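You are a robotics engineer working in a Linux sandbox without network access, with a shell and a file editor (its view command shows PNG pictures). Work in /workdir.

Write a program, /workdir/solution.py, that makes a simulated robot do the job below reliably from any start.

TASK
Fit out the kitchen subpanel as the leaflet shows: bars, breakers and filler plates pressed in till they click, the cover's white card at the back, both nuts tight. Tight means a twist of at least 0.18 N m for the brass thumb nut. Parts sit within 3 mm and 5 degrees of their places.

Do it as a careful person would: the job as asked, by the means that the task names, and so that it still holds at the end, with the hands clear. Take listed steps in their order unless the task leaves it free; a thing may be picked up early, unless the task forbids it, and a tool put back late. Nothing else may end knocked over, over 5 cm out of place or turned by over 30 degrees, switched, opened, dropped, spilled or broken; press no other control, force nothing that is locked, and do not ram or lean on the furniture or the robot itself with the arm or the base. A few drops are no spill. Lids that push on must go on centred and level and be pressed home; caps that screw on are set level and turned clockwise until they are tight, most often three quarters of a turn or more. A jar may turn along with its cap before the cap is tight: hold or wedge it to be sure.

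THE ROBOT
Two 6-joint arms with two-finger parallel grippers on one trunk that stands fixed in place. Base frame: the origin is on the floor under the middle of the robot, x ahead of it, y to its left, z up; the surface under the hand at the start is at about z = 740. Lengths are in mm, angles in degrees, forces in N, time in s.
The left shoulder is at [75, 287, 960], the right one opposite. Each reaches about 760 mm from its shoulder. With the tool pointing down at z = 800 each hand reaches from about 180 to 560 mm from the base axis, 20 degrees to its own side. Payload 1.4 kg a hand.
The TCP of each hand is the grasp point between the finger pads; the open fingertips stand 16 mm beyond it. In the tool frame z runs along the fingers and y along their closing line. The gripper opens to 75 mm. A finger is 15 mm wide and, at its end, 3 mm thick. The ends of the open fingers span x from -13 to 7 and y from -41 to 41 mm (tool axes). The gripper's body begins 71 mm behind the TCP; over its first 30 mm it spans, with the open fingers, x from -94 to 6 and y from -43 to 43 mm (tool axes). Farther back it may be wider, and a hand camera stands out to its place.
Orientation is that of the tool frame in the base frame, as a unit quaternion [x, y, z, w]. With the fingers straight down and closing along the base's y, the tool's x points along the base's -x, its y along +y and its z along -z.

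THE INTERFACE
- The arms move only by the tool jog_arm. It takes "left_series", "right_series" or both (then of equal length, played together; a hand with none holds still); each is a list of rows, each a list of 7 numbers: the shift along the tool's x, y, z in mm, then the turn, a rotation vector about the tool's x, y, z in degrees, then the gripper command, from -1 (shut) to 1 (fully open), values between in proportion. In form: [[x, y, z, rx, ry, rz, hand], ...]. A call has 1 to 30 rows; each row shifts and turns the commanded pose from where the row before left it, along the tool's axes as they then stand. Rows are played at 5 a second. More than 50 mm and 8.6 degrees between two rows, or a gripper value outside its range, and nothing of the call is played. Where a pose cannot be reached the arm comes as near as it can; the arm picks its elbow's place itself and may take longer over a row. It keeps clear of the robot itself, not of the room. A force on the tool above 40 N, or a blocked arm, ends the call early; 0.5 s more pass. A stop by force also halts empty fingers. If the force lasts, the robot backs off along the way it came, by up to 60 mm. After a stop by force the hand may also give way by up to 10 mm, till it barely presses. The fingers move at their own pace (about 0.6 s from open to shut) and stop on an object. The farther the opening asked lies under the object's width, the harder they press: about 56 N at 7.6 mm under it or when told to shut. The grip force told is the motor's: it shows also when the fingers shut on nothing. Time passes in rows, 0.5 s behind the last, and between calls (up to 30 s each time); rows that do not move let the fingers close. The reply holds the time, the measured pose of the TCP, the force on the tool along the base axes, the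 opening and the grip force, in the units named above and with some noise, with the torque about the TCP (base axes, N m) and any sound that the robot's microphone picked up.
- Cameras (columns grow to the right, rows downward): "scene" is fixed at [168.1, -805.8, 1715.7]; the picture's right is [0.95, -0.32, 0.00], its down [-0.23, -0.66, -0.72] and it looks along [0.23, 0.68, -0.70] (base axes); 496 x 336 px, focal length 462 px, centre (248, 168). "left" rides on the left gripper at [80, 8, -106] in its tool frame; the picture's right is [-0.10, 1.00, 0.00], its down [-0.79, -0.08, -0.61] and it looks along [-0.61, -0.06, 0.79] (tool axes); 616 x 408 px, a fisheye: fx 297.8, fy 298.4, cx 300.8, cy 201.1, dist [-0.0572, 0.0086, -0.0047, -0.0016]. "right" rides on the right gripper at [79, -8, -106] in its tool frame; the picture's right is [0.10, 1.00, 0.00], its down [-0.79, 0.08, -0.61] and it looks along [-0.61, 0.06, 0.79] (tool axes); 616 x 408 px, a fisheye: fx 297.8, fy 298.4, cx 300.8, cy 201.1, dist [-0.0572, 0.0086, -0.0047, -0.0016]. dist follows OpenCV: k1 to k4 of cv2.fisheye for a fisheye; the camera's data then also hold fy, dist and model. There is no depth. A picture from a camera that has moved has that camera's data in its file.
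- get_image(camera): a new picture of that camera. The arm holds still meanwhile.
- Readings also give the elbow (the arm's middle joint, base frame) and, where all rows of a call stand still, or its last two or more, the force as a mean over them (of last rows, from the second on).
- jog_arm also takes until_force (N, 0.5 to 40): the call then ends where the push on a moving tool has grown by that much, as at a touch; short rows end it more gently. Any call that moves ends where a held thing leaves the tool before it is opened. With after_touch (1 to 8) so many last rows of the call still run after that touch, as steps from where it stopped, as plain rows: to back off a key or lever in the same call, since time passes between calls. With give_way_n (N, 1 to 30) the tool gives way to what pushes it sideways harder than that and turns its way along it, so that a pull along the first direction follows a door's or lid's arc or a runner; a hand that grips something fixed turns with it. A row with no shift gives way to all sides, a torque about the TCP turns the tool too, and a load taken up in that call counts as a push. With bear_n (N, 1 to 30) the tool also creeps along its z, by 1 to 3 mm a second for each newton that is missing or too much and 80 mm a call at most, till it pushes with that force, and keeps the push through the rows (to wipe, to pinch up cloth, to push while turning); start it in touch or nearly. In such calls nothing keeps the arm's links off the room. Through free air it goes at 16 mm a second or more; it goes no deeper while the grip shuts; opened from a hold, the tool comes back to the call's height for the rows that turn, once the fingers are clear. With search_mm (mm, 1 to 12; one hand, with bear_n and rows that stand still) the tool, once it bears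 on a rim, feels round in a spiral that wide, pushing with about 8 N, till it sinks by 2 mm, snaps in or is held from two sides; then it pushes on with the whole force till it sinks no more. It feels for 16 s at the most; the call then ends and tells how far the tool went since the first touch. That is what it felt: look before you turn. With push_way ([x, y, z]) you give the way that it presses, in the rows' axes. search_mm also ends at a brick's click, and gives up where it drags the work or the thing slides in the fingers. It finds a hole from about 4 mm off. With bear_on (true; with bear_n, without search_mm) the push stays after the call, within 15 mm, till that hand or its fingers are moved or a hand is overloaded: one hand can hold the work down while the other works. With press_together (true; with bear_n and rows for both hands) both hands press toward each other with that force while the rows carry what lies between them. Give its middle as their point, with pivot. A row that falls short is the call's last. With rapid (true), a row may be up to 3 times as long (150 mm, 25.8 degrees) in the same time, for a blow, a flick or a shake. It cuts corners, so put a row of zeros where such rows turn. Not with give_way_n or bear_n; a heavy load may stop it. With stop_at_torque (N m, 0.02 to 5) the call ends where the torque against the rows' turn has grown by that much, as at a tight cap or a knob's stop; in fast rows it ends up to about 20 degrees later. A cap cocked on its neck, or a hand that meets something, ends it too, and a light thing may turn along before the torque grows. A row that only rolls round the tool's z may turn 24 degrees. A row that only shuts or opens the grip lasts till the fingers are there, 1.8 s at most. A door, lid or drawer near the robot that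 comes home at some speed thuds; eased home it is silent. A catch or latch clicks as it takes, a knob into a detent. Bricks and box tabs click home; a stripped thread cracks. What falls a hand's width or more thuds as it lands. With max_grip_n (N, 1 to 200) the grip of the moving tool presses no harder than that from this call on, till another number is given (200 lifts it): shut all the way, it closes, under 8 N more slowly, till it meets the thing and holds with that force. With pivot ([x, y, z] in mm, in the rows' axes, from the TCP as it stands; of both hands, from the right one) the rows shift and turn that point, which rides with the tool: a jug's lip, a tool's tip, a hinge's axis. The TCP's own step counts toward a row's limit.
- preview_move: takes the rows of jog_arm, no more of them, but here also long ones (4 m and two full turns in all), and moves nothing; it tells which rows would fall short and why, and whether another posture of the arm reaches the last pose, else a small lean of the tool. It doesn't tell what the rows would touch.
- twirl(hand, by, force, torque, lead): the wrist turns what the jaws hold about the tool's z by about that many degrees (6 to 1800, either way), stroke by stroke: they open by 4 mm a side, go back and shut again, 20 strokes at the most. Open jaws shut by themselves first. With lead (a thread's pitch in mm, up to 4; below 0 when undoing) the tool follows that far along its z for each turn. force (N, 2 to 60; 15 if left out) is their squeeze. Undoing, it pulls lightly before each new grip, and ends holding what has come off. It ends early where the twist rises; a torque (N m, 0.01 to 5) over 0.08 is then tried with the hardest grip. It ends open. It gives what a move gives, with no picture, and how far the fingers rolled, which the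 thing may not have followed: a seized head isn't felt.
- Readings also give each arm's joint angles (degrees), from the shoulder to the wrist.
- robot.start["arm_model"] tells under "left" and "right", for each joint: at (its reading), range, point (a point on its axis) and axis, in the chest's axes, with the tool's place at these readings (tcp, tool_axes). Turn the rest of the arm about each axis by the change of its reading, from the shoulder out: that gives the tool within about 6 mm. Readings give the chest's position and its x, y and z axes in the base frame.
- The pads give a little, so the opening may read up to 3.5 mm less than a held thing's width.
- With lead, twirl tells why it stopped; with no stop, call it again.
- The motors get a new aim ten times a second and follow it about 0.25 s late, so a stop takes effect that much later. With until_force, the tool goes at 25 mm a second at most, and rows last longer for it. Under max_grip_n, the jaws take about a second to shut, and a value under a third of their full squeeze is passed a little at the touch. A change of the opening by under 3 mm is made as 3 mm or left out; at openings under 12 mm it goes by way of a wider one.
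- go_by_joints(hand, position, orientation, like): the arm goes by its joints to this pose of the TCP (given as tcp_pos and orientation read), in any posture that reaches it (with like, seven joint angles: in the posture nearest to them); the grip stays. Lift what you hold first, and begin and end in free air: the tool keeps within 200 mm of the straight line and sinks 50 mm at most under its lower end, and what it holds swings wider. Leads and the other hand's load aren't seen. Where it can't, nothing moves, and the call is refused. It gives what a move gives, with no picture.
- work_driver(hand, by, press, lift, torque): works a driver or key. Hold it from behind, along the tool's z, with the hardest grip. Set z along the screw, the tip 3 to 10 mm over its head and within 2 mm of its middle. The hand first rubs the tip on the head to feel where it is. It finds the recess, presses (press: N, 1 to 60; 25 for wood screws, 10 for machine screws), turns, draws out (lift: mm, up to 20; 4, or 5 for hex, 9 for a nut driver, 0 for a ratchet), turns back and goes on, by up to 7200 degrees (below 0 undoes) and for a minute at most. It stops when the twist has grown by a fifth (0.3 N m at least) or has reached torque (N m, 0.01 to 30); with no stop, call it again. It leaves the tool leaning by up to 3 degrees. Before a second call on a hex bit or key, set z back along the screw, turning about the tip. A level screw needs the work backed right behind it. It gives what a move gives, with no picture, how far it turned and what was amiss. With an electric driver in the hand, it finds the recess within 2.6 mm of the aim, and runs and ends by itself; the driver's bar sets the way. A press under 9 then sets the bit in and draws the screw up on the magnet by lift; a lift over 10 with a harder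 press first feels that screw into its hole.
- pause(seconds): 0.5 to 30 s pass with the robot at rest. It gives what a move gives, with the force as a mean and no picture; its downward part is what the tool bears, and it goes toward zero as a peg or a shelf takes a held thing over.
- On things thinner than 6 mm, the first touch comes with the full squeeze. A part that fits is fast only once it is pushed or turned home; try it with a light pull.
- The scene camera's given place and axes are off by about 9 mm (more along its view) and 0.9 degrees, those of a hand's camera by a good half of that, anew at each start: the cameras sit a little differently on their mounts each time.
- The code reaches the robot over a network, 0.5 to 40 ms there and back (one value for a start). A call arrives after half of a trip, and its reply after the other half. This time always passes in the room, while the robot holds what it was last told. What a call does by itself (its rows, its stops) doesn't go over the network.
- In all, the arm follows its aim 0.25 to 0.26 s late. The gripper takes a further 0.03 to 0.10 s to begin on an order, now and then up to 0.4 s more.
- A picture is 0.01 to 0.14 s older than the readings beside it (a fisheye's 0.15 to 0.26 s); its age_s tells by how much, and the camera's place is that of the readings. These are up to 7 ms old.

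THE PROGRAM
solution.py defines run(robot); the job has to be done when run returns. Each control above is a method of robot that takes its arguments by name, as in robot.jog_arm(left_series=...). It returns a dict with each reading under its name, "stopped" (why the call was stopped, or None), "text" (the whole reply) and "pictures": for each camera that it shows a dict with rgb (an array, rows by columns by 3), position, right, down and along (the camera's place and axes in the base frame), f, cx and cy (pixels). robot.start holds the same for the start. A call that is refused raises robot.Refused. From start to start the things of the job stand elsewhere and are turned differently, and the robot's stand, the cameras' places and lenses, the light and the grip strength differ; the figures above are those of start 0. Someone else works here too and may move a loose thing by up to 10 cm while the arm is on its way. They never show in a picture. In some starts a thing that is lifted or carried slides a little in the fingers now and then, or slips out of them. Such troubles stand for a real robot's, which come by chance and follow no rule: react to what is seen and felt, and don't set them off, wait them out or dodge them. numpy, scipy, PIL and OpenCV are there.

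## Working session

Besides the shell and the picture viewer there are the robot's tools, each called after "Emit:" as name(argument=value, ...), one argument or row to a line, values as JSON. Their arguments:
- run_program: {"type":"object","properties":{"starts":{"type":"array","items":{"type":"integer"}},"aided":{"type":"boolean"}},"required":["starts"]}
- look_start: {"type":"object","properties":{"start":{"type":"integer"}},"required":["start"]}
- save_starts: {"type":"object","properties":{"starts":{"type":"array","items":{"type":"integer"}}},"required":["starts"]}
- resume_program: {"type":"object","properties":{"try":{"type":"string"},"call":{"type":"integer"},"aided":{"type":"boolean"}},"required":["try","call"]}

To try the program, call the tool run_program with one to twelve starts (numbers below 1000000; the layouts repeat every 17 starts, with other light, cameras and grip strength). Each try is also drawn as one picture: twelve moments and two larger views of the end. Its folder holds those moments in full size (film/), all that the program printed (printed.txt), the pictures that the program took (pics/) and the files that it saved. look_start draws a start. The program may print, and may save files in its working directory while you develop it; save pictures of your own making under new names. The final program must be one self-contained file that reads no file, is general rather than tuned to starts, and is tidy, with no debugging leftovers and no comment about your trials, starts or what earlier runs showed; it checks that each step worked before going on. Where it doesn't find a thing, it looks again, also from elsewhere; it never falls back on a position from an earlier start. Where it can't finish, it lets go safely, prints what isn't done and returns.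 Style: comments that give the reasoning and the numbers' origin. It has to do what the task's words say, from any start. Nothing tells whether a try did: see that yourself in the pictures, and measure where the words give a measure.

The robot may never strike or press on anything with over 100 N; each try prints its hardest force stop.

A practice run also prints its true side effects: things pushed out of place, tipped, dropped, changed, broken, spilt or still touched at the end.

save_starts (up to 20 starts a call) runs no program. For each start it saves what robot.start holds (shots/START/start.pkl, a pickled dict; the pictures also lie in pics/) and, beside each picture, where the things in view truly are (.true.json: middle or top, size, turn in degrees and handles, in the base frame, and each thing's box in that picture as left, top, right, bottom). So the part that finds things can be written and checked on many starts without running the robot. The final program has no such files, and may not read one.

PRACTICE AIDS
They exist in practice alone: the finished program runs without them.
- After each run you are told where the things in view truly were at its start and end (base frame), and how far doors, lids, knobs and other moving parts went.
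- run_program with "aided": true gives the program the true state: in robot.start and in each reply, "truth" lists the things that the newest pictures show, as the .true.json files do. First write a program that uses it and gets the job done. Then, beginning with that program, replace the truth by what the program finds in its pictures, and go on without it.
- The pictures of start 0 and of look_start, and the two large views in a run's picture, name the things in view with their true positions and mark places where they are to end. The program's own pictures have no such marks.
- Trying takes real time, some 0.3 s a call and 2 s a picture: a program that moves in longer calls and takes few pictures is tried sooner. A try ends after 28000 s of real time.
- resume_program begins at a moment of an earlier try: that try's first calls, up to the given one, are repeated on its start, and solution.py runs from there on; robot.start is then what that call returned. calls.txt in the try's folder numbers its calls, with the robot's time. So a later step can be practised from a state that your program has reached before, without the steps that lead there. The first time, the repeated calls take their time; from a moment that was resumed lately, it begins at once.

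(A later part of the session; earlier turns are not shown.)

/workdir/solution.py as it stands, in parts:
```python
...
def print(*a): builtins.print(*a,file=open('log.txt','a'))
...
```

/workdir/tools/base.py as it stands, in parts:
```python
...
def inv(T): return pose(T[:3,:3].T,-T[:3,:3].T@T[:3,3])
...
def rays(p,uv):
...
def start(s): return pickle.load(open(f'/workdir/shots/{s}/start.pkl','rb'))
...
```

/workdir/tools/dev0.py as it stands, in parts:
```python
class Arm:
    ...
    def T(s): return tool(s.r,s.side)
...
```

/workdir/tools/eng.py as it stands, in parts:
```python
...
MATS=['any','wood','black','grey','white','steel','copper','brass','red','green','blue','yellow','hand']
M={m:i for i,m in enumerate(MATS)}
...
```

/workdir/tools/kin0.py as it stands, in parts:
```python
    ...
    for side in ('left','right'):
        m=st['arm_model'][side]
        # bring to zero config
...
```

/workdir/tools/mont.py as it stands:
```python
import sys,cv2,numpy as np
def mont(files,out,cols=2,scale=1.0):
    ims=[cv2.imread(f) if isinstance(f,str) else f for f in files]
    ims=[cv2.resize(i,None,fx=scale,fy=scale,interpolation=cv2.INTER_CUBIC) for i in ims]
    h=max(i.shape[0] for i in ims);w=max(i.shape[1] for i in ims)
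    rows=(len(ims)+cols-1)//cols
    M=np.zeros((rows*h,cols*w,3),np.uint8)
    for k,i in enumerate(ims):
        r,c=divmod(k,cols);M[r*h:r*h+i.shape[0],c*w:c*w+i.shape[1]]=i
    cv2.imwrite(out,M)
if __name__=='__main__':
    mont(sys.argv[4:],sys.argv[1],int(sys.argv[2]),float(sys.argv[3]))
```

View /workdir/v/a.png

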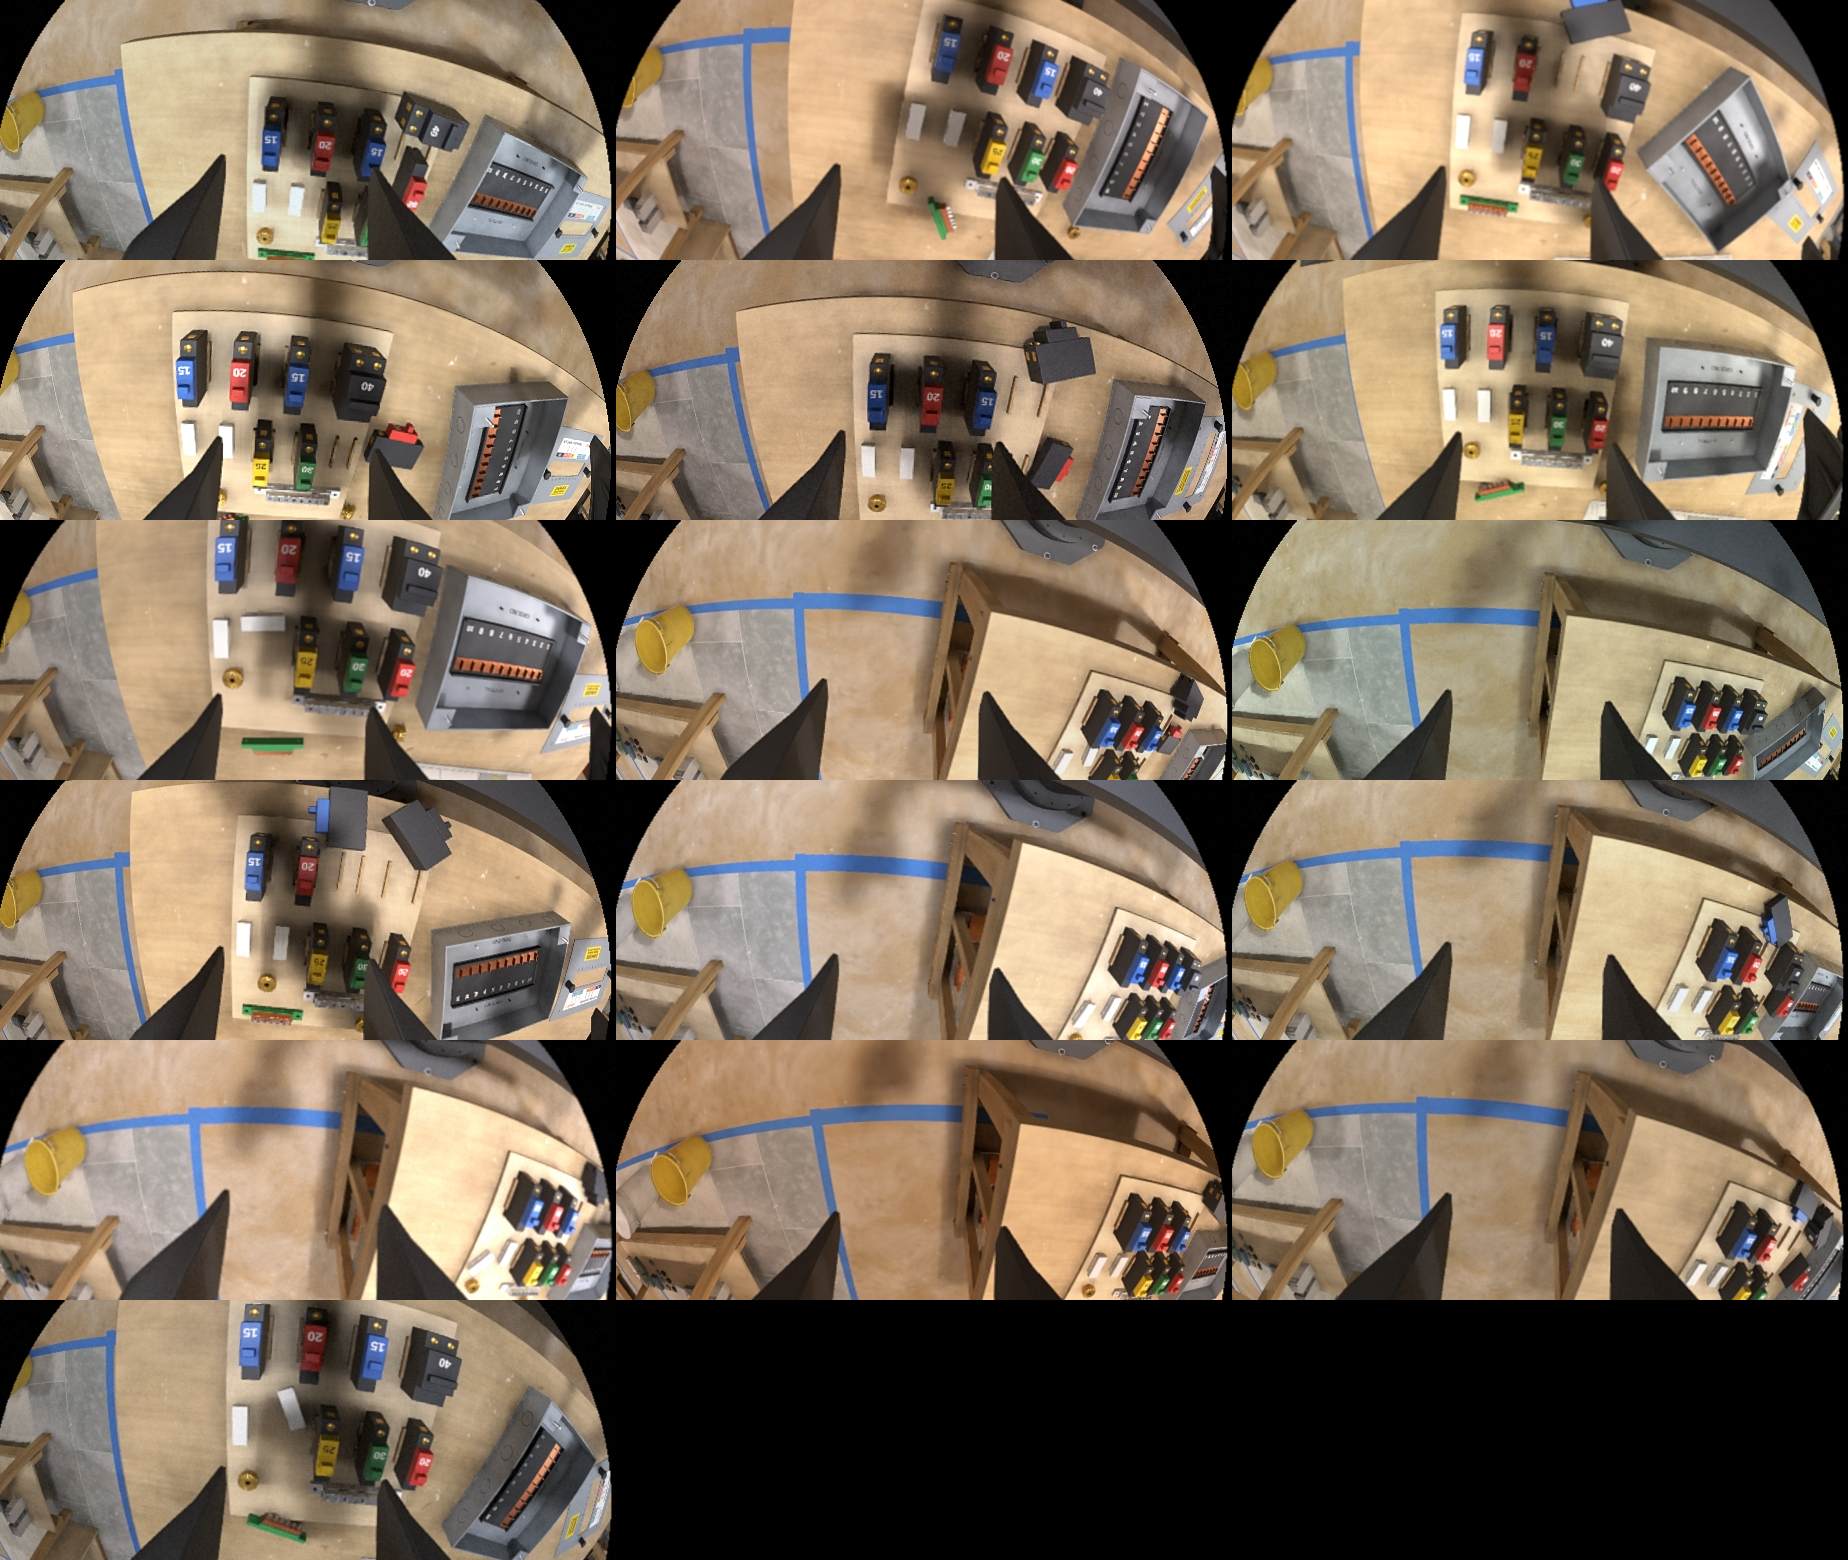

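```bash
cd /workdir; cat > tools/col1.py <<'E'
from eng import *
import mont
np.set_printoptions(precision=2,suppress=True,linewidth=170)
out=pickle.load(open('/workdir/v/col.pkl','rb'))
def feat(rgb):
    L=np.log(rgb.astype(np.float32)+8);return np.stack([L[...,0]-L[...,1],L[...,2]-L[...,1],L.mean(-1)],-1)
S={m:[] for m in MATS};W=[]
for o in out:
    if o['q']<.7: continue
    F=feat(cv2.GaussianBlur(start(o['s'])['pictures'][o['side']]['rgb'],(0,0),.7))
    er=lambda m:cv2.erode((o['lab']==M[m]).astype(np.uint8),np.ones((3,3),np.uint8))>0
    if er('wood').sum()<100: continue
    w=np.median(F[er('wood')],0);W.append(w)
    for m in MATS[1:-1]:
        f=F[er(m)]-w
        if len(f)>5: S[m].append(f[np.random.permutation(len(f))[:300]])
print(np.mean(W,0),np.std(W,0))
im=np.full((900,1800,3),255,np.uint8)
cols=dict(wood=(120,190,230),black=(0,0,0),grey=(150,150,150),white=(255,200,255),steel=(200,200,0),copper=(0,90,200),brass=(0,150,150),red=(0,0,255),green=(0,180,0),blue=(255,0,0),yellow=(0,230,255))
for m in MATS[1:-1]:
    if not S[m]: continue
    f=np.vstack(S[m]);print(m.ljust(7),len(f),np.percentile(f,10,0),np.median(f,0),np.percentile(f,90,0))
    for a in f[np.random.permutation(len(f))[:1500]]:
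        cv2.circle(im,(int(450+a[0]*350),int(450-a[1]*300)),1,cols[m],-1);cv2.circle(im,(int(1350+a[1]*300),int(250-a[2]*280)),1,cols[m],-1)
cv2.imwrite('/workdir/v/a.png',im)
E
cd tools; python col1.py
```

```text
[ 0.11 -0.18  5.08] [0.04 0.03 0.23]
wood    9600 [-0.03 -0.05 -0.59] [-0.  0. -0.] [0.04 0.04 0.33]
black   9600 [-0.11 -0.03 -1.62] [-0.04  0.15 -1.11] [ 0.07  0.22 -0.43]
grey    9600 [-0.15  0.09 -0.75] [-0.12  0.21 -0.34] [-0.02  0.24  0.25]
white   9172 [-0.14  0.06 -0.36] [-0.09  0.16  0.23] [-0.01  0.2   0.59]
steel   3924 [-0.11  0.03 -0.6 ] [-0.05  0.12 -0.24] [0.   0.19 0.14]
copper  7326 [ 0.28 -0.29 -1.15] [ 0.4  -0.2  -0.64] [ 0.47 -0.08 -0.  ]
brass   4270 [ 0.03 -0.6  -0.82] [ 0.12 -0.41 -0.37] [ 0.21 -0.18  0.05]
red     9511 [ 0.33 -0.02 -1.3 ] [ 0.77  0.09 -0.76] [ 0.97  0.15 -0.05]
green   5623 [-0.68 -0.39 -1.28] [-0.55 -0.28 -0.75] [-0.31 -0.07 -0.15]
blue    9461 [-0.51  0.44 -1.13] [-0.4   0.63 -0.55] [-0.22  0.72  0.09]
yellow  8078 [-0.04 -1.29 -0.91] [ 0.08 -0.94 -0.4 ] [ 0.14 -0.56  0.14]
```

View /workdir/v/a.png

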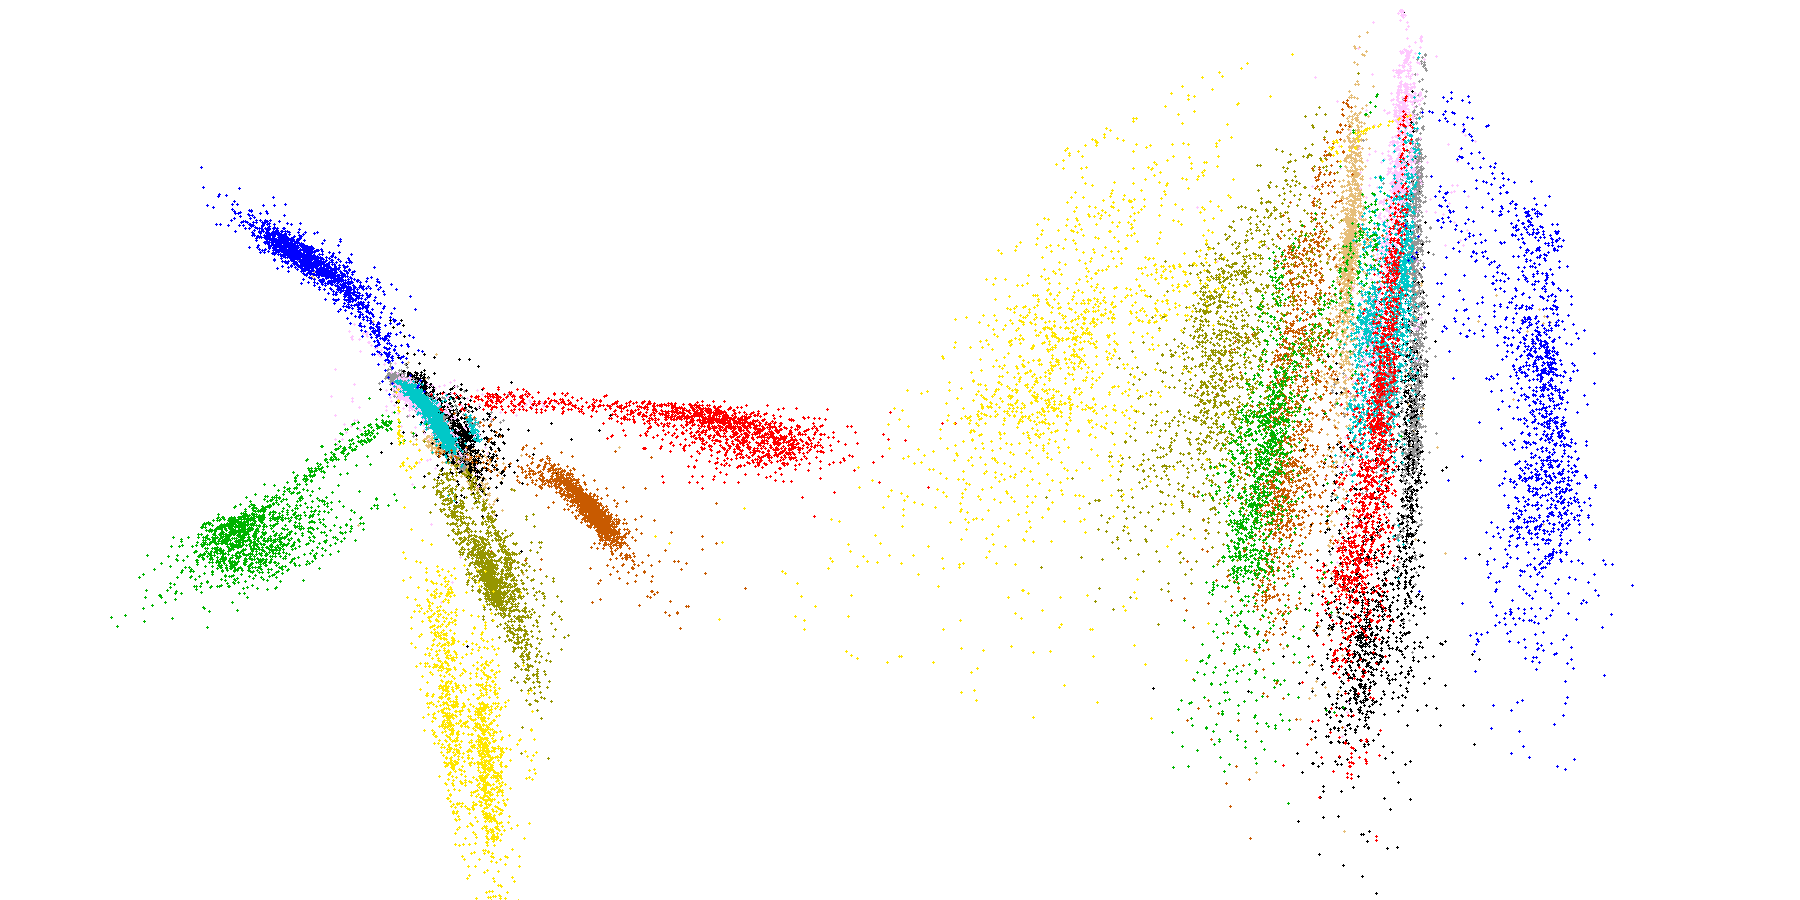

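```bash
cd /workdir; sed -n 1,40p tools/armfit.py; cat tools/rect.py | head -30; cd tools; python armfit2.py 2>&1 | grep -v '^ *\[' | cut -c1-330 | grep -E "cost|joint" | head -24; python - <<'E'
from base import *
p=start(0)['pictures']['left'];print({k:v for k,v in p.items() if k!='rgb'})
E
```

```text
from rect import *
from scipy.optimize import least_squares
np.set_printoptions(suppress=True,precision=2,linewidth=170)
Q0=np.array([0,0,90,90,90,0.])
def chain(side,q):
    s=SIDE[side];pts=np.array([[60,0,0],[80,0,0],[80,0,264],[325,0,324],[325,0,250],[325,0,250.]])+[0,300*s,960]
    ax=np.array([[0,0,-s],[0,1,0],[0,1,0],[0,1,0],[s,0,0],[0,0,s]],float)
    T=np.eye(4);P=[];A=[];Ts=[]
    for p,a,d in zip(pts,ax,q-Q0):
        P.append(app(T,p));A.append(T[:3,:3]@a);T=T@expm(np.r_[0,0,0,a*np.radians(d)],p);Ts.append(T)
    return T@pose(DOWN,[281,300*s,1043.7]),np.array(P),np.array(A),Ts
def grav(side,q):
    T,P,A,Ts=chain(side,q)
    ms=[(1,(P[1]+P[2])/2,1.2),(2,(P[2]+P[3])/2,1.0),(3,P[3],.35),(4,P[4],.35),(5,app(T,[-40,0,-110]),.7)]
    return np.array([sum(A[j]@np.cross(c-P[j],[0,0,-9.81*m])/1000 for k,c,m in ms if k>=j) for j in range(6)])
def logm(T): return np.r_[T[:3,3],Rot.from_matrix(T[:3,:3]).as_rotvec(degrees=True)]
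if __name__=='__main__':
  for s,side in ((5,'left'),(5,'right'),(2,'right')):
    ks=[k for k,e in enumerate(logs[s]) if e['side']==side]
    X=[];Qs=[];Cs=[];Qc=[]
    for k in ks:
        e=logs[s][k];T=tool(e['r'],side);X.append(logm(inv(T)@campose(e['pic'])))
    X=np.array(X);print('mount as given',X.mean(0),X.std(0));Xm=X.mean(0);Mo=pose(Rot.from_rotvec(Xm[3:],degrees=True).as_matrix(),Xm[:3])
    for k in ks:
        e=logs[s][k];Qs.append(np.delete(ik(side,campose(e['pic'])@inv(Mo)),2));Cs.append(cams[s,k]);Qc.append(np.delete(ik(side,e['cmd']),2))
    Qs=np.array(Qs);Qc=np.array(Qc);G=np.array([grav(side,q) for q in Qs]);Dir=np.sign(np.diff(Qs,axis=0,prepend=Qs[:1]))
    if side=='left': print('cmd-q\n',np.hstack([(Qc-Qs),Dir,G])[:14])
    def model(x,i,mode):
        q=Qs[i]+x[:6]
        if 'g' in mode: q=q+x[12:18]*G[i]
        if 'b' in mode: q=q+x[18:24]*np.tanh(G[i]/.05)
        if 'd' in mode: q=q+x[24:30]*Dir[i]
        if 's' in mode: q=q+x[36:42]*(Qs[i]-Qs.mean(0))/57
        T=chain(side,q)[0]@Mo@expm(np.r_[x[6:9],np.radians(x[9:12])])
        if 'B' in mode: T=expm(np.r_[x[30:33],np.radians(x[33:36])],np.array([60,300*SIDE[side],920]))@T
        return T
    for mode in ('','g','gb','gd','gB','gs','gbdBs'):
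        def f(x): return np.r_[np.concatenate([logm(inv(model(x,i,mode))@Cs[i])*[1,1,1,4,4,4] for i in range(len(ks))]),x*np.r_[[.1]*6,[.1]*3,[.6]*3,[.3]*18,[.1]*3,[.3]*9]]
        r=least_squares(f,np.zeros(42),loss='soft_l1');R=r.fun[:-42].reshape(-1,6)/[1,1,1,4,4,4]
        print(s,side,mode.ljust(6),'rms',1.48*np.median(np.abs(R),0),'|',*[np.round(r.x[a:a+6],2) for a in range(0,42,6) if np.abs(r.x[a:a+6]).max()>1e-3])
import sys;sys.path.insert(0,'/workdir/tools')
from fit0 import *
from mont import mont
D={**DIM,**json.load(open('/workdir/v/dim.json'))}
cams=pickle.load(open('/workdir/v/cams.pkl','rb'));poses=pickle.load(open('/workdir/v/poses.pkl','rb'))
logs={s:pickle.load(open(f'/workdir/runs/005_start{s}/log.pkl','rb')) for s in (5,2)}
world={s:truth_things(truth(s),D) for s in logs}
for (s,i),T in poses.items(): world[s][i].T=T
def rect(name,z,hx,hy,k=4,maxd=330):
    X,Y=np.meshgrid(np.arange(-hx,hx,1/k),np.arange(hy,-hy,-1/k));st=[]
    for (s,j),C in cams.items():
        for th in world[s]:
            if th.name!=name or np.linalg.norm(th.T[:3,3]-C[:3,3])>maxd: continue
            p=logs[s][j]['pic'];uv=project(p,app(inv(C)@th.T,np.stack([X,Y,X*0+z],-1))).astype(np.float32)
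            im=cv2.remap(p['rgb'][...,::-1],uv[...,0],uv[...,1],cv2.INTER_CUBIC).astype(np.float32)
            m=cv2.remap(hand_mask(logs[s][j]['side']).astype(np.uint8),uv[...,0],uv[...,1],0);im[m==0]=np.nan;st.append(im)
    im=np.nan_to_num(np.nanmedian(st,0));im=(255*(im/255)**.7).astype(np.uint8)
    for x in range(-int(hx/10)*10,int(hx),10):
        for y in range(-int(hy/10)*10,int(hy),10):
            cv2.circle(im,(int((x+hx)*k),int((hy-y)*k)),1 if x%50 or y%50 else 3,(255,0,255),-1)
    return im
if __name__=='__main__':
    mont([rect('subpanel enclosure',D['plz'],145,115),rect('subpanel cover',D['ct'],145,115)],'/workdir/v/a.png',1,.9)
joint reading - ik [-0.02  0.06 -0.09 -0.02 -0.02 -0.04] [0.06 0.08 0.09 0.07 0.05 0.06]
5 left        cost 63 [0.62 0.77 0.79 0.28 0.34 0.3 ] | [-0.14 -0.35  1.06  1.71 -0.32 -0.09] [ 1.94 -2.79 -3.51  0.17 -0.26 -0.3 ] [ 0.    0.02 -0.01  0.9   0.44  0.  ] [-0.1  -0.14 -0.16 -0.2  -0.1  -0.37] [12.52 -0.06  1.87  0.    0.    0.  ]
5 left b      cost 61 [0.71 0.54 0.63 0.24 0.31 0.3 ] | [-0.14 -0.52  0.63  1.94 -0.34 -0.1 ] [ 1.87 -3.73 -2.27  0.19 -0.28 -0.32] [ 0.    0.03  0.04  0.61 -0.01  0.  ] [-0.   -0.01  0.01  0.11  0.19  0.07] [-0.1  -0.12 -0.13 -0.19 -0.05 -0.37] [12.66  0.08  2.31  0.    0.    0.  ]
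5 left L      cost 61 [0.67 0.68 0.66 0.27 0.31 0.29] | [-0.22  1.27 -0.23  2.04 -0.34 -0.15] [ 1.84 -2.25 -4.    0.2  -0.23 -0.27] [ 0.   -0.07 -0.02  0.51  0.36  0.  ] [-0.11 -0.11 -0.15 -0.22 -0.09 -0.36] [12.72 -0.1  -1.65 -0.    0.    0.  ] [-3.44  0.09 -0.18  0.31  0.09  1.14] [-0.07  0.09  0.45 -1.08  0.09  1.1 ] [-1.08 -
5 left s      cost 59 [0.55 0.58 0.63 0.24 0.25 0.27] | [-0.15  0.16 -0.01  2.26 -0.36 -0.13] [ 1.91 -3.58 -2.5   0.16 -0.24 -0.29] [-0.   -0.07  0.12  0.37  0.02  0.01] [-0.11 -0.12 -0.15 -0.19 -0.05 -0.27] [12.49  0.02  0.5  -0.   -0.   -0.  ] [-0.01  0.76  0.03 -0.64 -0.92 -0.14]
5 left B      cost 61 [0.68 0.44 0.8  0.29 0.3  0.26] | [-0.2  -0.23  0.71  1.69 -0.47 -0.16] [ 1.94 -2.9  -3.65  0.1  -0.24 -0.29] [0.   0.04 0.06 0.94 0.53 0.01] [-0.1  -0.13 -0.12 -0.17 -0.1  -0.37] [12.43 -0.19  1.88  0.13 -0.26  0.02]
5 left bLsB   cost 54 [0.55 0.35 0.62 0.22 0.28 0.23] | [-0.18  0.74 -1.3   2.54 -0.56 -0.17] [ 1.83 -3.66 -2.61  0.17 -0.23 -0.27] [ 0.   -0.03  0.18  0.25  0.    0.01] [ 0.    0.02 -0.03  0.05  0.13  0.11] [-0.11 -0.09 -0.1  -0.17 -0.05 -0.28] [13.03 -0.35 -1.6   0.19 -0.22  0.02] [ 0.09  0.71  0.39 -0.25 -0.4  -0.14] [-0.75  
joint reading - ik [ 0.05  0.01 -0.01  0.01  0.05  0.05] [0.06 0.1  0.12 0.07 0.04 0.05]
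5 right        cost 67 [0.75 0.55 0.72 0.19 0.33 0.27] | [ 0.46 -0.46  0.49  2.99  0.72  2.12] [-1.29 -3.21 -3.68  0.12 -0.21  0.  ] [-0.    0.02 -0.24  1.3   0.25  0.02] [-0.2  -0.   -0.07 -0.09 -0.06 -0.4 ] [ 9.55 -1.69 -5.13  0.    0.    0.  ]
5 right b      cost 63 [0.47 0.63 0.8  0.19 0.33 0.29] | [ 0.48 -0.4   0.65  3.17  0.71  2.14] [-1.21 -3.58 -3.46  0.12 -0.2   0.01] [-0.    0.02 -0.31  0.67 -0.04  0.01] [-0.   -0.01  0.01  0.17  0.14  0.21] [-0.19 -0.   -0.06 -0.1   0.01 -0.4 ] [ 9.69 -1.88 -5.24  0.    0.    0.  ]
5 right L      cost 62 [0.65 0.55 0.76 0.19 0.29 0.28] | [0.43 0.47 0.54 2.35 0.74 2.09] [-1.28 -2.89 -3.81  0.16 -0.2   0.01] [ 0.   -0.03 -0.24  1.07  0.3   0.02] [-0.19  0.   -0.06 -0.08 -0.07 -0.41] [10.27 -0.68 -2.58 -0.    0.    0.  ] [-0.46 -0.29 -0.28 -0.01 -0.29 -1.49] [-0.81 -0.29  0.13 -0.61 -0.29  1.2 ] [-0.61  0.94 
5 right s      cost 63 [0.65 0.51 0.86 0.21 0.26 0.29] | [0.38 0.2  0.05 2.93 0.72 2.04] [-1.24 -2.89 -3.95  0.13 -0.21 -0.  ] [-0.   -0.04 -0.19  0.76  0.06  0.01] [-0.17 -0.01 -0.07 -0.08 -0.03 -0.37] [ 8.32 -1.83 -5.11  0.    0.   -0.  ] [-0.46 -0.07 -0.28 -0.52 -0.3   0.03]
5 right B      cost 65 [0.73 0.46 0.67 0.2  0.25 0.27] | [0.35 0.04 0.23 2.93 0.59 2.06] [-1.3  -3.58 -3.39  0.07 -0.21  0.  ] [ 0.    0.03 -0.19  1.31  0.52  0.01] [-0.19 -0.01 -0.06 -0.09 -0.11 -0.42] [ 9.52 -1.45 -4.53  0.09 -0.49  0.03]
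5 right bLsB   cost 54 [0.42 0.48 0.73 0.17 0.24 0.31] | [0.36 1.02 0.26 2.78 0.45 2.07] [-1.18 -3.65 -3.12  0.12 -0.22 -0.01] [-0.   -0.04 -0.29  0.37  0.05  0.  ] [-0.    0.02  0.01  0.24  0.21  0.03] [-0.16 -0.03 -0.05 -0.08 -0.03 -0.4 ] [ 8.77 -1.73 -3.57 -0.06 -0.48  0.03] [-0.35  0.19  0.09  0.05  0.11  0.04] [ 1.42 -0.06 
joint reading - ik [ 0.08  0.01 -0.03 -0.02  0.04  0.06] [0.05 0.05 0.08 0.07 0.04 0.05]
2 right        cost 72 [0.54 0.37 0.75 0.23 0.23 0.26] | [ 0.48  0.11 -0.04  0.52  1.37 -4.69] [ 5.58 -1.5  -2.75 -0.34  0.34 -0.08] [0.   0.   0.15 0.92 0.18 0.02] [-0.15 -0.04 -0.05  0.01 -0.17 -0.53] [6.23 4.44 3.69 0.   0.   0.  ]
2 right b      cost 70 [0.54 0.49 0.62 0.23 0.27 0.23] | [ 0.48  0.09 -0.08  0.6   1.38 -4.67] [ 5.58 -2.17 -2.1  -0.35  0.35 -0.07] [-0.    0.01  0.15  0.43  0.01  0.01] [-0.    0.   -0.    0.14  0.07  0.26] [-0.14 -0.05 -0.05 -0.01 -0.16 -0.52] [6.27 4.52 4.37 0.   0.   0.  ]
2 right L      cost 71 [0.55 0.48 0.6  0.2  0.24 0.24] | [ 0.41  0.44 -0.4   0.65  1.38 -4.75] [ 5.55 -1.52 -2.58 -0.33  0.36 -0.07] [ 0.   -0.02  0.17  0.82  0.17  0.02] [-0.15 -0.05 -0.05  0.   -0.17 -0.53] [ 6.98  4.51  2.03  0.   -0.   -0.  ] [-1.11  0.31  0.22  0.18  0.31  0.03] [-0.66  0.31  0.08 -0.02  0.31  0.54] [-0.02 
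2 right s      cost 68 [0.59 0.5  0.69 0.17 0.17 0.24] | [ 0.45  0.31 -0.94  1.17  1.37 -4.71] [ 5.54 -1.63 -2.61 -0.34  0.35 -0.07] [-0.    0.    0.17  0.29  0.08  0.02] [-0.13 -0.04 -0.04  0.02 -0.14 -0.43] [ 4.69  3.73  1.47 -0.   -0.   -0.  ] [-0.41 -0.07 -0.04 -0.73 -0.24 -0.17]
2 right B      cost 71 [0.48 0.37 0.78 0.22 0.23 0.27] | [ 0.4   0.61 -0.59  0.43  1.25 -4.73] [ 5.51 -1.5  -2.77 -0.35  0.37 -0.06] [-0.   -0.01  0.27  0.83  0.27  0.01] [-0.15 -0.04 -0.05  0.01 -0.18 -0.54] [ 6.04  4.4   4.11  0.02 -0.32  0.04]
2 right bLsB   cost 64 [0.47 0.51 0.67 0.18 0.15 0.22] | [ 0.35  0.55 -0.82  0.87  1.25 -4.75] [ 5.54 -2.79 -1.53 -0.32  0.38 -0.06] [-0.    0.01  0.21  0.08  0.02  0.01] [ 0.    0.01 -0.02  0.12  0.21  0.17] [-0.13 -0.06 -0.06 -0.01 -0.15 -0.42] [ 4.03  3.41  1.78  0.08 -0.38  0.03] [-0.49 -0.27 -0.12 -0.41  0.32 -0.18] [0.6  0
{'position': array([ 180.5,   94.3, 1099.2]), 'right': array([ 0.0973,  0.9952, -0.0059]), 'down': array([ 0.7762, -0.0722,  0.6264]), 'along': array([ 0.6229, -0.0656, -0.7795]), 'f': 297.8, 'cx': 300.8, 'cy': 201.1, 'fy': 298.4, 'dist': array([-0.0572,  0.0086, -0.0047, -0.0016]), 'model': 'fisheye', 'age_s': 0.23}
```

```bash
mkdir -p /workdir/src; cd /workdir/src; cat > 10_geometry.py <<'E'
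import itertools

import cv2
import numpy as np
from scipy.spatial import ConvexHull
from scipy.spatial.transform import Rotation

# ---------------------------------------------------------------------------------------------
# Poses (4 x 4 matrices, mm and degrees; most helpers take stacks of them as well)
# ---------------------------------------------------------------------------------------------

X, Y, Z = 0, 1, 2
TABLE = 740.0  # height of the bench top in the base frame, from the robot's description


def shift(x=0.0, y=0.0, z=0.0):
    x, y, z = np.broadcast_arrays(x, y, z)
    pose = np.tile(np.eye(4), x.shape + (1, 1))
    pose[..., 0, 3], pose[..., 1, 3], pose[..., 2, 3] = x, y, z
    return pose


def turn(axis, degrees):
    angle = np.radians(degrees)
    i, j = (axis + 1) % 3, (axis + 2) % 3
    pose = np.tile(np.eye(4), np.shape(angle) + (1, 1))
    pose[..., i, i] = pose[..., j, j] = np.cos(angle)
    pose[..., j, i] = np.sin(angle)
    pose[..., i, j] = -pose[..., j, i]
    return pose


def make_pose(rotation, position):
    pose = shift(*position)
    pose[:3, :3] = rotation
    return pose


def inverse(pose):
    result = pose.copy()
    result[..., :3, :3] = np.swapaxes(pose[..., :3, :3], -1, -2)
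    result[..., :3, 3:] = -result[..., :3, :3] @ pose[..., :3, 3:]
    return result


def carry(pose, points):
    """Points of a frame (n x 3, or a single one) in the frame that the pose is given in."""
    points = np.asarray(points, float)
    if points.ndim == 1:
        return pose[..., :3, :3] @ points + pose[..., :3, 3]
    return points @ np.swapaxes(pose[..., :3, :3], -1, -2) + pose[..., None, :3, 3]


def nudge(step, about=(0.0, 0.0, 0.0)):
    """The motion made of a shift step[:3] and a turn step[3:] (radians) round a point."""
    rotation = Rotation.from_rotvec(step[3:]).as_matrix()
    return make_pose(rotation, step[:3] + about - rotation @ about)


def step_of(motion, about=(0.0, 0.0, 0.0)):
    """The inverse of nudge."""
    return np.r_[carry(motion, about) - about, Rotation.from_matrix(motion[:3, :3]).as_rotvec()]


def gap(a, b, about=(0.0, 0.0, 0.0)):
    """Distance (mm) and angle (degrees) between two poses, at a point of their frame."""
    step = step_of(inverse(a) @ b, about)
    return np.linalg.norm(step[:3]), np.degrees(np.linalg.norm(step[3:]))


def twist_map(pose, about):
    """6 x 6 matrix that takes a small step in a frame's own axes to the same step round a base point."""
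    rotation = pose[:3, :3]
    return np.block([[rotation, np.cross(pose[:3, 3] - about, rotation.T).T], [np.zeros((3, 3)), rotation]])


def spread(mm, degrees):
    """Covariance of a step with these standard deviations (one number or one for each axis)."""
    return np.diag(np.r_[np.broadcast_to(mm, 3), np.radians(np.broadcast_to(degrees, 3))] ** 2)


def unit(vectors):
    return vectors / (np.linalg.norm(vectors, axis=-1, keepdims=True) + 1e-12)


def heading(vector):
    return np.degrees(np.arctan2(vector[..., 1], vector[..., 0]))


DOWN = turn(Y, 180)  # the tool pointing straight down and closing along the base's y

# ---------------------------------------------------------------------------------------------
# The arms' geometry, as robot.start["arm_model"] gives it (its third joint never moves)
# ---------------------------------------------------------------------------------------------

SIDES = {"left": 1, "right": -1}
JOINT_AXES = (Z, Y, Y, Y, X, Z)
LINKS = shift(*np.array([[0, 0, 0], [20, 0, 0], [0, 0, 264], [245, 0, 60], [0, 0, -74], [0, 0, 0]], float).T)
FLANGE = shift(-44, 0, -166.3) @ DOWN
JOINT_LOW = np.array([-140, -88, -70, -178, -88, -118])  # the elbow is kept 6 degrees short of stretched
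JOINT_HIGH = np.array([140, 118, 85, -2, 88, 118])


def arm_base(side):
    return shift(60, 300 * SIDES[side], 960)


def joint_frames(base, angles):
    frames = []
    for link, axis, angle in zip(LINKS, JOINT_AXES, np.moveaxis(angles, -1, 0)):
        base = base @ link @ turn(axis, angle)
        frames.append(base)
    return frames


def joint_angles(base, tool):
    """Inverse kinematics with the elbow up; a pose out of reach gets a stretched elbow."""
    wrist = inverse(base) @ tool @ inverse(FLANGE)
    swing = heading(wrist[..., :3, 3])
    wrist = turn(Z, -swing) @ wrist
    pitch = np.arctan2(wrist[..., 0, 2], wrist[..., 2, 2])
    out, up = wrist[..., 0, 3] - 20 + 74 * np.sin(pitch), wrist[..., 2, 3] + 74 * np.cos(pitch)
    upper, fore, span = 264, np.hypot(245, 60), np.hypot(out, up)
    shoulder = np.arctan2(out, up) - np.arccos(np.clip((upper**2 + span**2 - fore**2) / (2 * upper * span), -1, 1))
    elbow = np.arctan2(245, -60) - np.arccos(np.clip((upper**2 + fore**2 - span**2) / (2 * upper * fore), -1, 1))
    lean, roll = -np.arcsin(np.clip(wrist[..., 1, 2], -1, 1)), np.arctan2(wrist[..., 1, 0], wrist[..., 1, 1])
    return np.stack([swing, *np.degrees([shoulder, elbow, pitch - shoulder - elbow, lean, roll])], -1)


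def joint_room(angles):
    """Degrees left to the nearest joint limit."""
    return np.minimum(angles - JOINT_LOW, JOINT_HIGH - angles).min(-1)


E
cat > 20_shapes.py <<'E'
# ---------------------------------------------------------------------------------------------
# Shapes: unions of convex solids, used for drawing expected edges and for clearance checks
# ---------------------------------------------------------------------------------------------

ANY, WOOD, BLACK, GREY, WHITE, STEEL, COPPER, BRASS, RED, GREEN, BLUE, YELLOW = range(12)


def box(material, *spans):
    """A box from three spans; a single number a stands for -a to a."""
    spans = [(-span, span) if np.isscalar(span) else span for span in spans]
    return material, np.array(list(itertools.product(*spans)), float)


def rod(material, x, y, radius, heights, sides=8):
    angles = (np.arange(sides) + 0.5) * 2 * np.pi / sides
    radius = radius * 2 / (1 + np.cos(np.pi / sides))  # so that the polygon's mean radius is the circle's
    return material, np.array([(x + radius * np.cos(a), y + radius * np.sin(a), z) for z in heights for a in angles])


class Shape:
    """Solids' face planes, and points every few mm along those of their edges that lie on the outside."""

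    def __init__(self, solids, pitch=2.0):
        self.corners = np.vstack([corners for _, corners in solids])
        self.materials = np.array([material for material, _ in solids])
        planes, samples, first = [], [], 0
        for _, corners in solids:
            hull = ConvexHull(corners)
            planes.append(np.unique(np.round(hull.equations, 5) + 0.0, axis=0))
            for face, corner in itertools.product(range(len(hull.simplices)), range(3)):
                other = hull.neighbors[face, corner]
                normals = hull.equations[[face, other], :3]
                if other > face and normals[0] @ normals[1] < 0.9999:
                    a, b = np.delete(hull.simplices[face], corner)
                    length = np.linalg.norm(corners[a] - corners[b])
                    count = max(1, int(length / (pitch if length < 80 else 2 * pitch)))
                    samples += [(first + a, first + b, (k + 0.5) / count, *normals.ravel()) for k in range(count)]
            first += len(corners)
        self.planes = np.vstack(planes).astype(np.float32)
        self.plane_solid = np.repeat(np.arange(len(solids)), [len(p) for p in planes])
        self.first_plane = np.searchsorted(self.plane_solid, np.arange(len(solids)))
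        samples = np.array(samples)
        self.ends, self.along = samples[:, :2].astype(int), samples[:, 2:3]
        starts, ends = self.corners[self.ends.T]
        points = starts + self.along * (ends - starts)
        outside = self.distance(points) > -0.03
        self.ends, self.along = self.ends[outside], self.along[outside]
        self.points, self.tangents = points[outside], unit(ends - starts)[outside]
        self.normals = samples[outside, 3:].reshape(-1, 2, 3)
        self.low, self.high = self.corners.min(0), self.corners.max(0)
        self.middle = (self.low + self.high) / 2
        self.radius = np.linalg.norm(self.corners - self.middle, axis=1).max()

    def distance(self, points):
        """Signed distance of points from the shape (on the short side near its edges)."""
        heights = self.planes[:, :3] @ points.T.astype(np.float32) + self.planes[:, 3:]
        return np.maximum.reduceat(heights, self.first_plane).min(0)

    def cast(self, origin, rays):
        """Depth, material and normal where rays from one origin first meet the shape."""
        slope = self.planes[:, :3] @ rays.T.astype(np.float32)
        slope[slope == 0] = 1e-9
        depth = -(self.planes @ np.append(origin, 1).astype(np.float32))[:, None] / slope
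        entry = np.where(slope < 0, depth, np.float32(-1e9))
        near = np.maximum.reduceat(entry, self.first_plane)
        far = np.minimum.reduceat(np.where(slope > 0, depth, np.float32(1e9)), self.first_plane)
        near[(near > far) | (near < 0)] = np.inf
        solid = near.argmin(0)
        face = np.where(self.plane_solid[:, None] == solid, entry, np.float32(-2e9)).argmax(0)
        return near.min(0), self.materials[solid], self.planes[face, :3]


class Body:
    """A shape at a pose."""

    def __init__(self, shape, pose):
        self.shape, self.pose = shape, pose


def cast(origin, rays, bodies):
    """Depth, index of the body, material and normal of the first hit of each ray."""
    depth, index = np.full(len(rays), 1e6), np.full(len(rays), -1)
    material, normal = np.full(len(rays), ANY), np.zeros((len(rays), 3))
    for number, body in enumerate(bodies):
        pose = body.pose
        middle = carry(pose, body.shape.middle) - origin
        tangent = middle @ middle - body.shape.radius**2
        near = np.arange(len(rays)) if tangent < 0 else np.flatnonzero(rays @ middle > np.sqrt(tangent))
        if len(near):
            hit, stuff, facing = body.shape.cast(carry(inverse(pose), origin), rays[near] @ pose[:3, :3])
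            first = hit < depth[near]
            near = near[first]
            depth[near], index[near], material[near] = hit[first], number, stuff[first]
            normal[near] = facing[first] @ pose[:3, :3].T
    return depth, index, material, normal


E
cat > 30_models.py <<'E'
# The kit's parts, measured in hand-camera pictures. Each frame has z up from the foot; in the
# enclosure and the cover x runs from slot 1 to slot 10 and y points to the back (the bus side).

SLOT_PITCH = 19.0
STUD = np.array([112.0, 80.0])  # one stud stands here, the other opposite
RIM = 55.5  # height of the enclosure's wall
BOARD = 9.0  # thickness of the carrier's board


def enclosure_solids():
    solids = [box(GREY, 135, 105, (0, 2)), box(BLACK, 98.3, 39.5, (1, 8.5)), box(COPPER, 94.5, (16, 34.5), (3, 9.3))]
    for k in (-1, 1):
        solids += [
            box(GREY, 135, (103 * k, 105 * k), (0, RIM)),
            box(GREY, (133 * k, 135 * k), 105, (0, RIM)),
            box(GREY, (100 * k, 134 * k), (68.5 * k, 104 * k), (RIM - 3, RIM)),
            box(BLACK, 98.5, (39.7 * k, 43.3 * k), (1, 14.5)),
            rod(GREEN, 40 * k, -66, 1.8, (1, 9.7)),
            rod(WHITE, 56 * k, 66, 1.8, (1, 9.7)),
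            rod(STEEL, *(STUD * k), 3, (RIM - 1, 71)),
        ]
    stabs = (np.arange(10) - 4.5) * SLOT_PITCH
    return solids + [box(COPPER, (x - 0.8, x + 0.8), (18.4, 32), (4, 17.7)) for x in stabs]


def cover_solids():
    sheet = (0, 2.5)
    solids = [box(WHITE, 95.2, (34.2, 83), (1, 2.6)), box(YELLOW, (-10, 70), (-87, -53), (1, 2.6))]
    for k in (-1, 1):
        solids += [
            box(GREY, 139, (22 * k, 109 * k), sheet),
            box(GREY, (95.3 * k, 139 * k), 109, sheet),
            rod(BLACK, 120 * k, 0, 8.6, (1, 23), 16),
            rod(BLACK, 120 * k, 0, 10.6, (22, 26), 16),
            rod(ANY, *(STUD * k), 4, (-0.05, 2.55), 12),  # a hole, drawn as a patch of unknown colour
        ]
    return solids


def breaker_solids(colour, poles):
    half = poles * SLOT_PITCH / 2 - 0.7
    solids = [
        box(BLACK, half, 38, (0, 43.8)),
        box(colour, half + 0.05, 20.9, (43, 57.6)),
        box(colour, half - 3.2, (3.3, 10.7), (57, 67)),
    ]
    for x in (np.arange(poles) - (poles - 1) / 2) * SLOT_PITCH:
        solids += [rod(BRASS, x, -29.2, 3.7, (43, 44.8)), box(BRASS, (x - 3.8, x + 3.8), (-38.1, -37), (25, 36.6))]
    return solids


def bar_solids(colour, metal, hole):
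    return [
        box(colour, hole + 7, 8, (0, 7.4)),
        box(colour, hole - 8.3, 7.9, (1, 12.7)),
        box(metal, hole - 10, 6.1, (12, 22)),
        *[rod(ANY, k * hole, 0, 2.25, (-0.05, 7.45)) for k in (-1, 1)],
    ]


def filler_solids():
    return [box(WHITE, 8.8, 24.4, (7, 15)), box(WHITE, 8, 21, (0, 8))]


def nut_solids():
    return [rod(BRASS, 0, 0, 12.7, (0, 16), 24), rod(ANY, 0, 0, 2.9, (-0.05, 16.05))]


def carrier_solids():
    return [box(WOOD, 155, 125, (0, BOARD))]


# A finger's cross-sections in the tool frame (z, x from, x to, y from, y to; y from its pad),
# measured in side views of one hand by the other: a wedge whose back slopes away from the camera.
FINGER = np.array([
    [16, -5, 6, 0, 2.7], [4, -16, 6, 0, 4.8], [-9, -27, 6.2, 0, 6.8], [-30, -45, 6.5, 1.8, 14.7],
    [-47, -60, 6.5, 3, 21], [-62, -92, 6.5, 4, 23], [-71, -94, 6.5, 4, 23],
])
FINGER_TIP = 16.0


def finger_solids(sign):
    rings = [[(x, sign * y, row[0]) for x in row[1:3] for y in row[3:]] for row in FINGER]
    return [(BLACK, np.array(a + b)) for a, b in zip(rings, rings[1:])]


FINGERS = {sign: Shape(finger_solids(sign), 3.0) for sign in (-1, 1)}
PALM = Shape([
    box(BLACK, (-94, 6), 43, (-101, -71)),
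    rod(BLACK, -44, 0, 30, (-200, -100)),
    box(BLACK, (-15, 70), 14, (-122, -102)),  # the camera's stalk
    box(BLACK, (64, 100), 26, (-126, -90)),  # the camera
], 8.0)


def finger_poses(opening):
    return [(FINGERS[sign], shift(y=sign * opening / 2)) for sign in (-1, 1)]


E
cd ../tools; cat > col2.py <<'E'
from eng import *
np.set_printoptions(precision=2,suppress=True,linewidth=170)
out=pickle.load(open('/workdir/v/col.pkl','rb'))
def feat(rgb):
    L=np.log(rgb.astype(np.float32)+8);return np.stack([L[...,0]-L[...,1],L[...,2]-L[...,1],L.mean(-1)],-1)
S={m:[] for m in MATS}
for o in out:
    if o['q']<.7: continue
    F=feat(cv2.GaussianBlur(start(o['s'])['pictures'][o['side']]['rgb'].astype(np.float32),(0,0),.7))
    er=lambda m:cv2.erode((o['lab']==M[m]).astype(np.uint8),np.ones((3,3),np.uint8))>0
    if er('wood').sum()<100: continue
    w=np.median(F[er('wood')],0)
    for m in MATS[1:-1]:
        f=F[er(m)]-w
        if len(f)>5: S[m].append(f[np.random.permutation(len(f))[:300]])
for m in MATS[1:-1]:
    f=np.vstack(S[m]);w=np.ones(len(f))
    for _ in range(30):
        mu=w@f/w.sum();C=((f-mu).T*w)@(f-mu)/w.sum();d=np.einsum('ni,ij,nj->n',f-mu,np.linalg.inv(C),f-mu);w=7/(4+d)
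    s=np.sqrt(np.diag(C));R=C/s/s[:,None];print(m.ljust(7),mu,s,R[[0,0,1],[1,2,2]])
for s in (5,2):
  for e in pickle.load(open(f'/workdir/runs/005_start{s}/log.pkl','rb'))[::3]:
    F=feat(cv2.GaussianBlur(e['pic']['rgb'].astype(np.float32),(0,0),.7));c=np.array([.11,-.18])
    for _ in range(5):
        k=(np.abs(F[...,:2]-c)<.05).all(-1)&(F[...,2]>3.8);c=np.median(F[k][:,:2],0)
    print(s,e['side'][0],c,np.percentile(F[k][:,2],[50,90]),k.sum(),np.median(e['pic']['rgb'][260:280,180:200]))
E
python col2.py
```

```text
wood    [ 0. -0. -0.] [0.02 0.03 0.26] [-0.8  -0.67  0.51]
black   [-0.04  0.13 -1.02] [0.07 0.09 0.44] [-0.91 -0.73  0.68]
grey    [-0.11  0.19 -0.23] [0.04 0.05 0.35] [-0.95 -0.42  0.42]
white   [-0.09  0.15  0.24] [0.04 0.04 0.32] [-0.85 -0.78  0.79]
steel   [-0.06  0.12 -0.22] [0.04 0.06 0.24] [-0.94 -0.6   0.58]
copper  [ 0.4  -0.19 -0.63] [0.06 0.07 0.36] [-0.9  -0.69  0.57]
brass   [ 0.12 -0.41 -0.36] [0.06 0.13 0.29] [-0.79 -0.8   0.58]
red     [ 0.75  0.08 -0.72] [0.2  0.05 0.41] [-0.68 -0.71  0.8 ]
green   [-0.55 -0.27 -0.76] [0.11 0.1  0.35] [0.69 0.32 0.71]
blue    [-0.4   0.62 -0.55] [0.09 0.09 0.39] [-0.92  0.29 -0.4 ]
yellow  [ 0.06 -0.95 -0.38] [0.06 0.26 0.34] [-0.67 -0.83  0.66]
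5 l [ 0.1  -0.25] [4.72 4.82] 32608 24.0
5 l [ 0.1  -0.24] [4.74 4.91] 44179 33.0
5 l [ 0.1  -0.26] [4.74 4.91] 33843 33.0
5 l [ 0.1  -0.26] [4.76 4.88] 29276 26.0
5 l [ 0.11 -0.26] [4.72 4.85] 39182 27.0
5 l [ 0.11 -0.26] [4.71 4.86] 47761 30.0
5 l [ 0.11 -0.25] [4.82 4.96] 84440 24.0
5 l [ 0.11 -0.26] [4.8 4.9] 86682 34.0
5 r [ 0.11 -0.22] [5.12 5.26] 52235 44.0
5 r [ 0.12 -0.24] [5.03 5.26] 45056 33.0
5 r [ 0.14 -0.25] [4.98 5.26] 55440 50.0
5 r [ 0.14 -0.25] [5.   5.28] 53696 44.0
5 r [ 0.12 -0.23] [5.03 5.24] 41541 34.0
5 r [ 0.14 -0.26] [5.03 5.22] 61696 41.0
5 r [ 0.12 -0.22] [4.96 5.35] 50364 37.0
5 r [ 0.13 -0.25] [5.09 5.29] 52581 44.0
2 r [ 0.18 -0.26] [5.04 5.16] 73160 37.0
2 r [ 0.18 -0.25] [5.1  5.24] 84955 35.0
2 r [ 0.15 -0.21] [4.99 5.19] 45996 25.0
2 r [ 0.18 -0.25] [5.01 5.22] 77086 47.0
2 r [ 0.16 -0.21] [5.01 5.3 ] 43356 33.0
2 r [ 0.14 -0.19] [5.03 5.19] 42283 23.0
2 r [ 0.17 -0.24] [5.14 5.28] 80435 37.0
2 r [ 0.18 -0.27] [5.03 5.15] 82567 37.0
```

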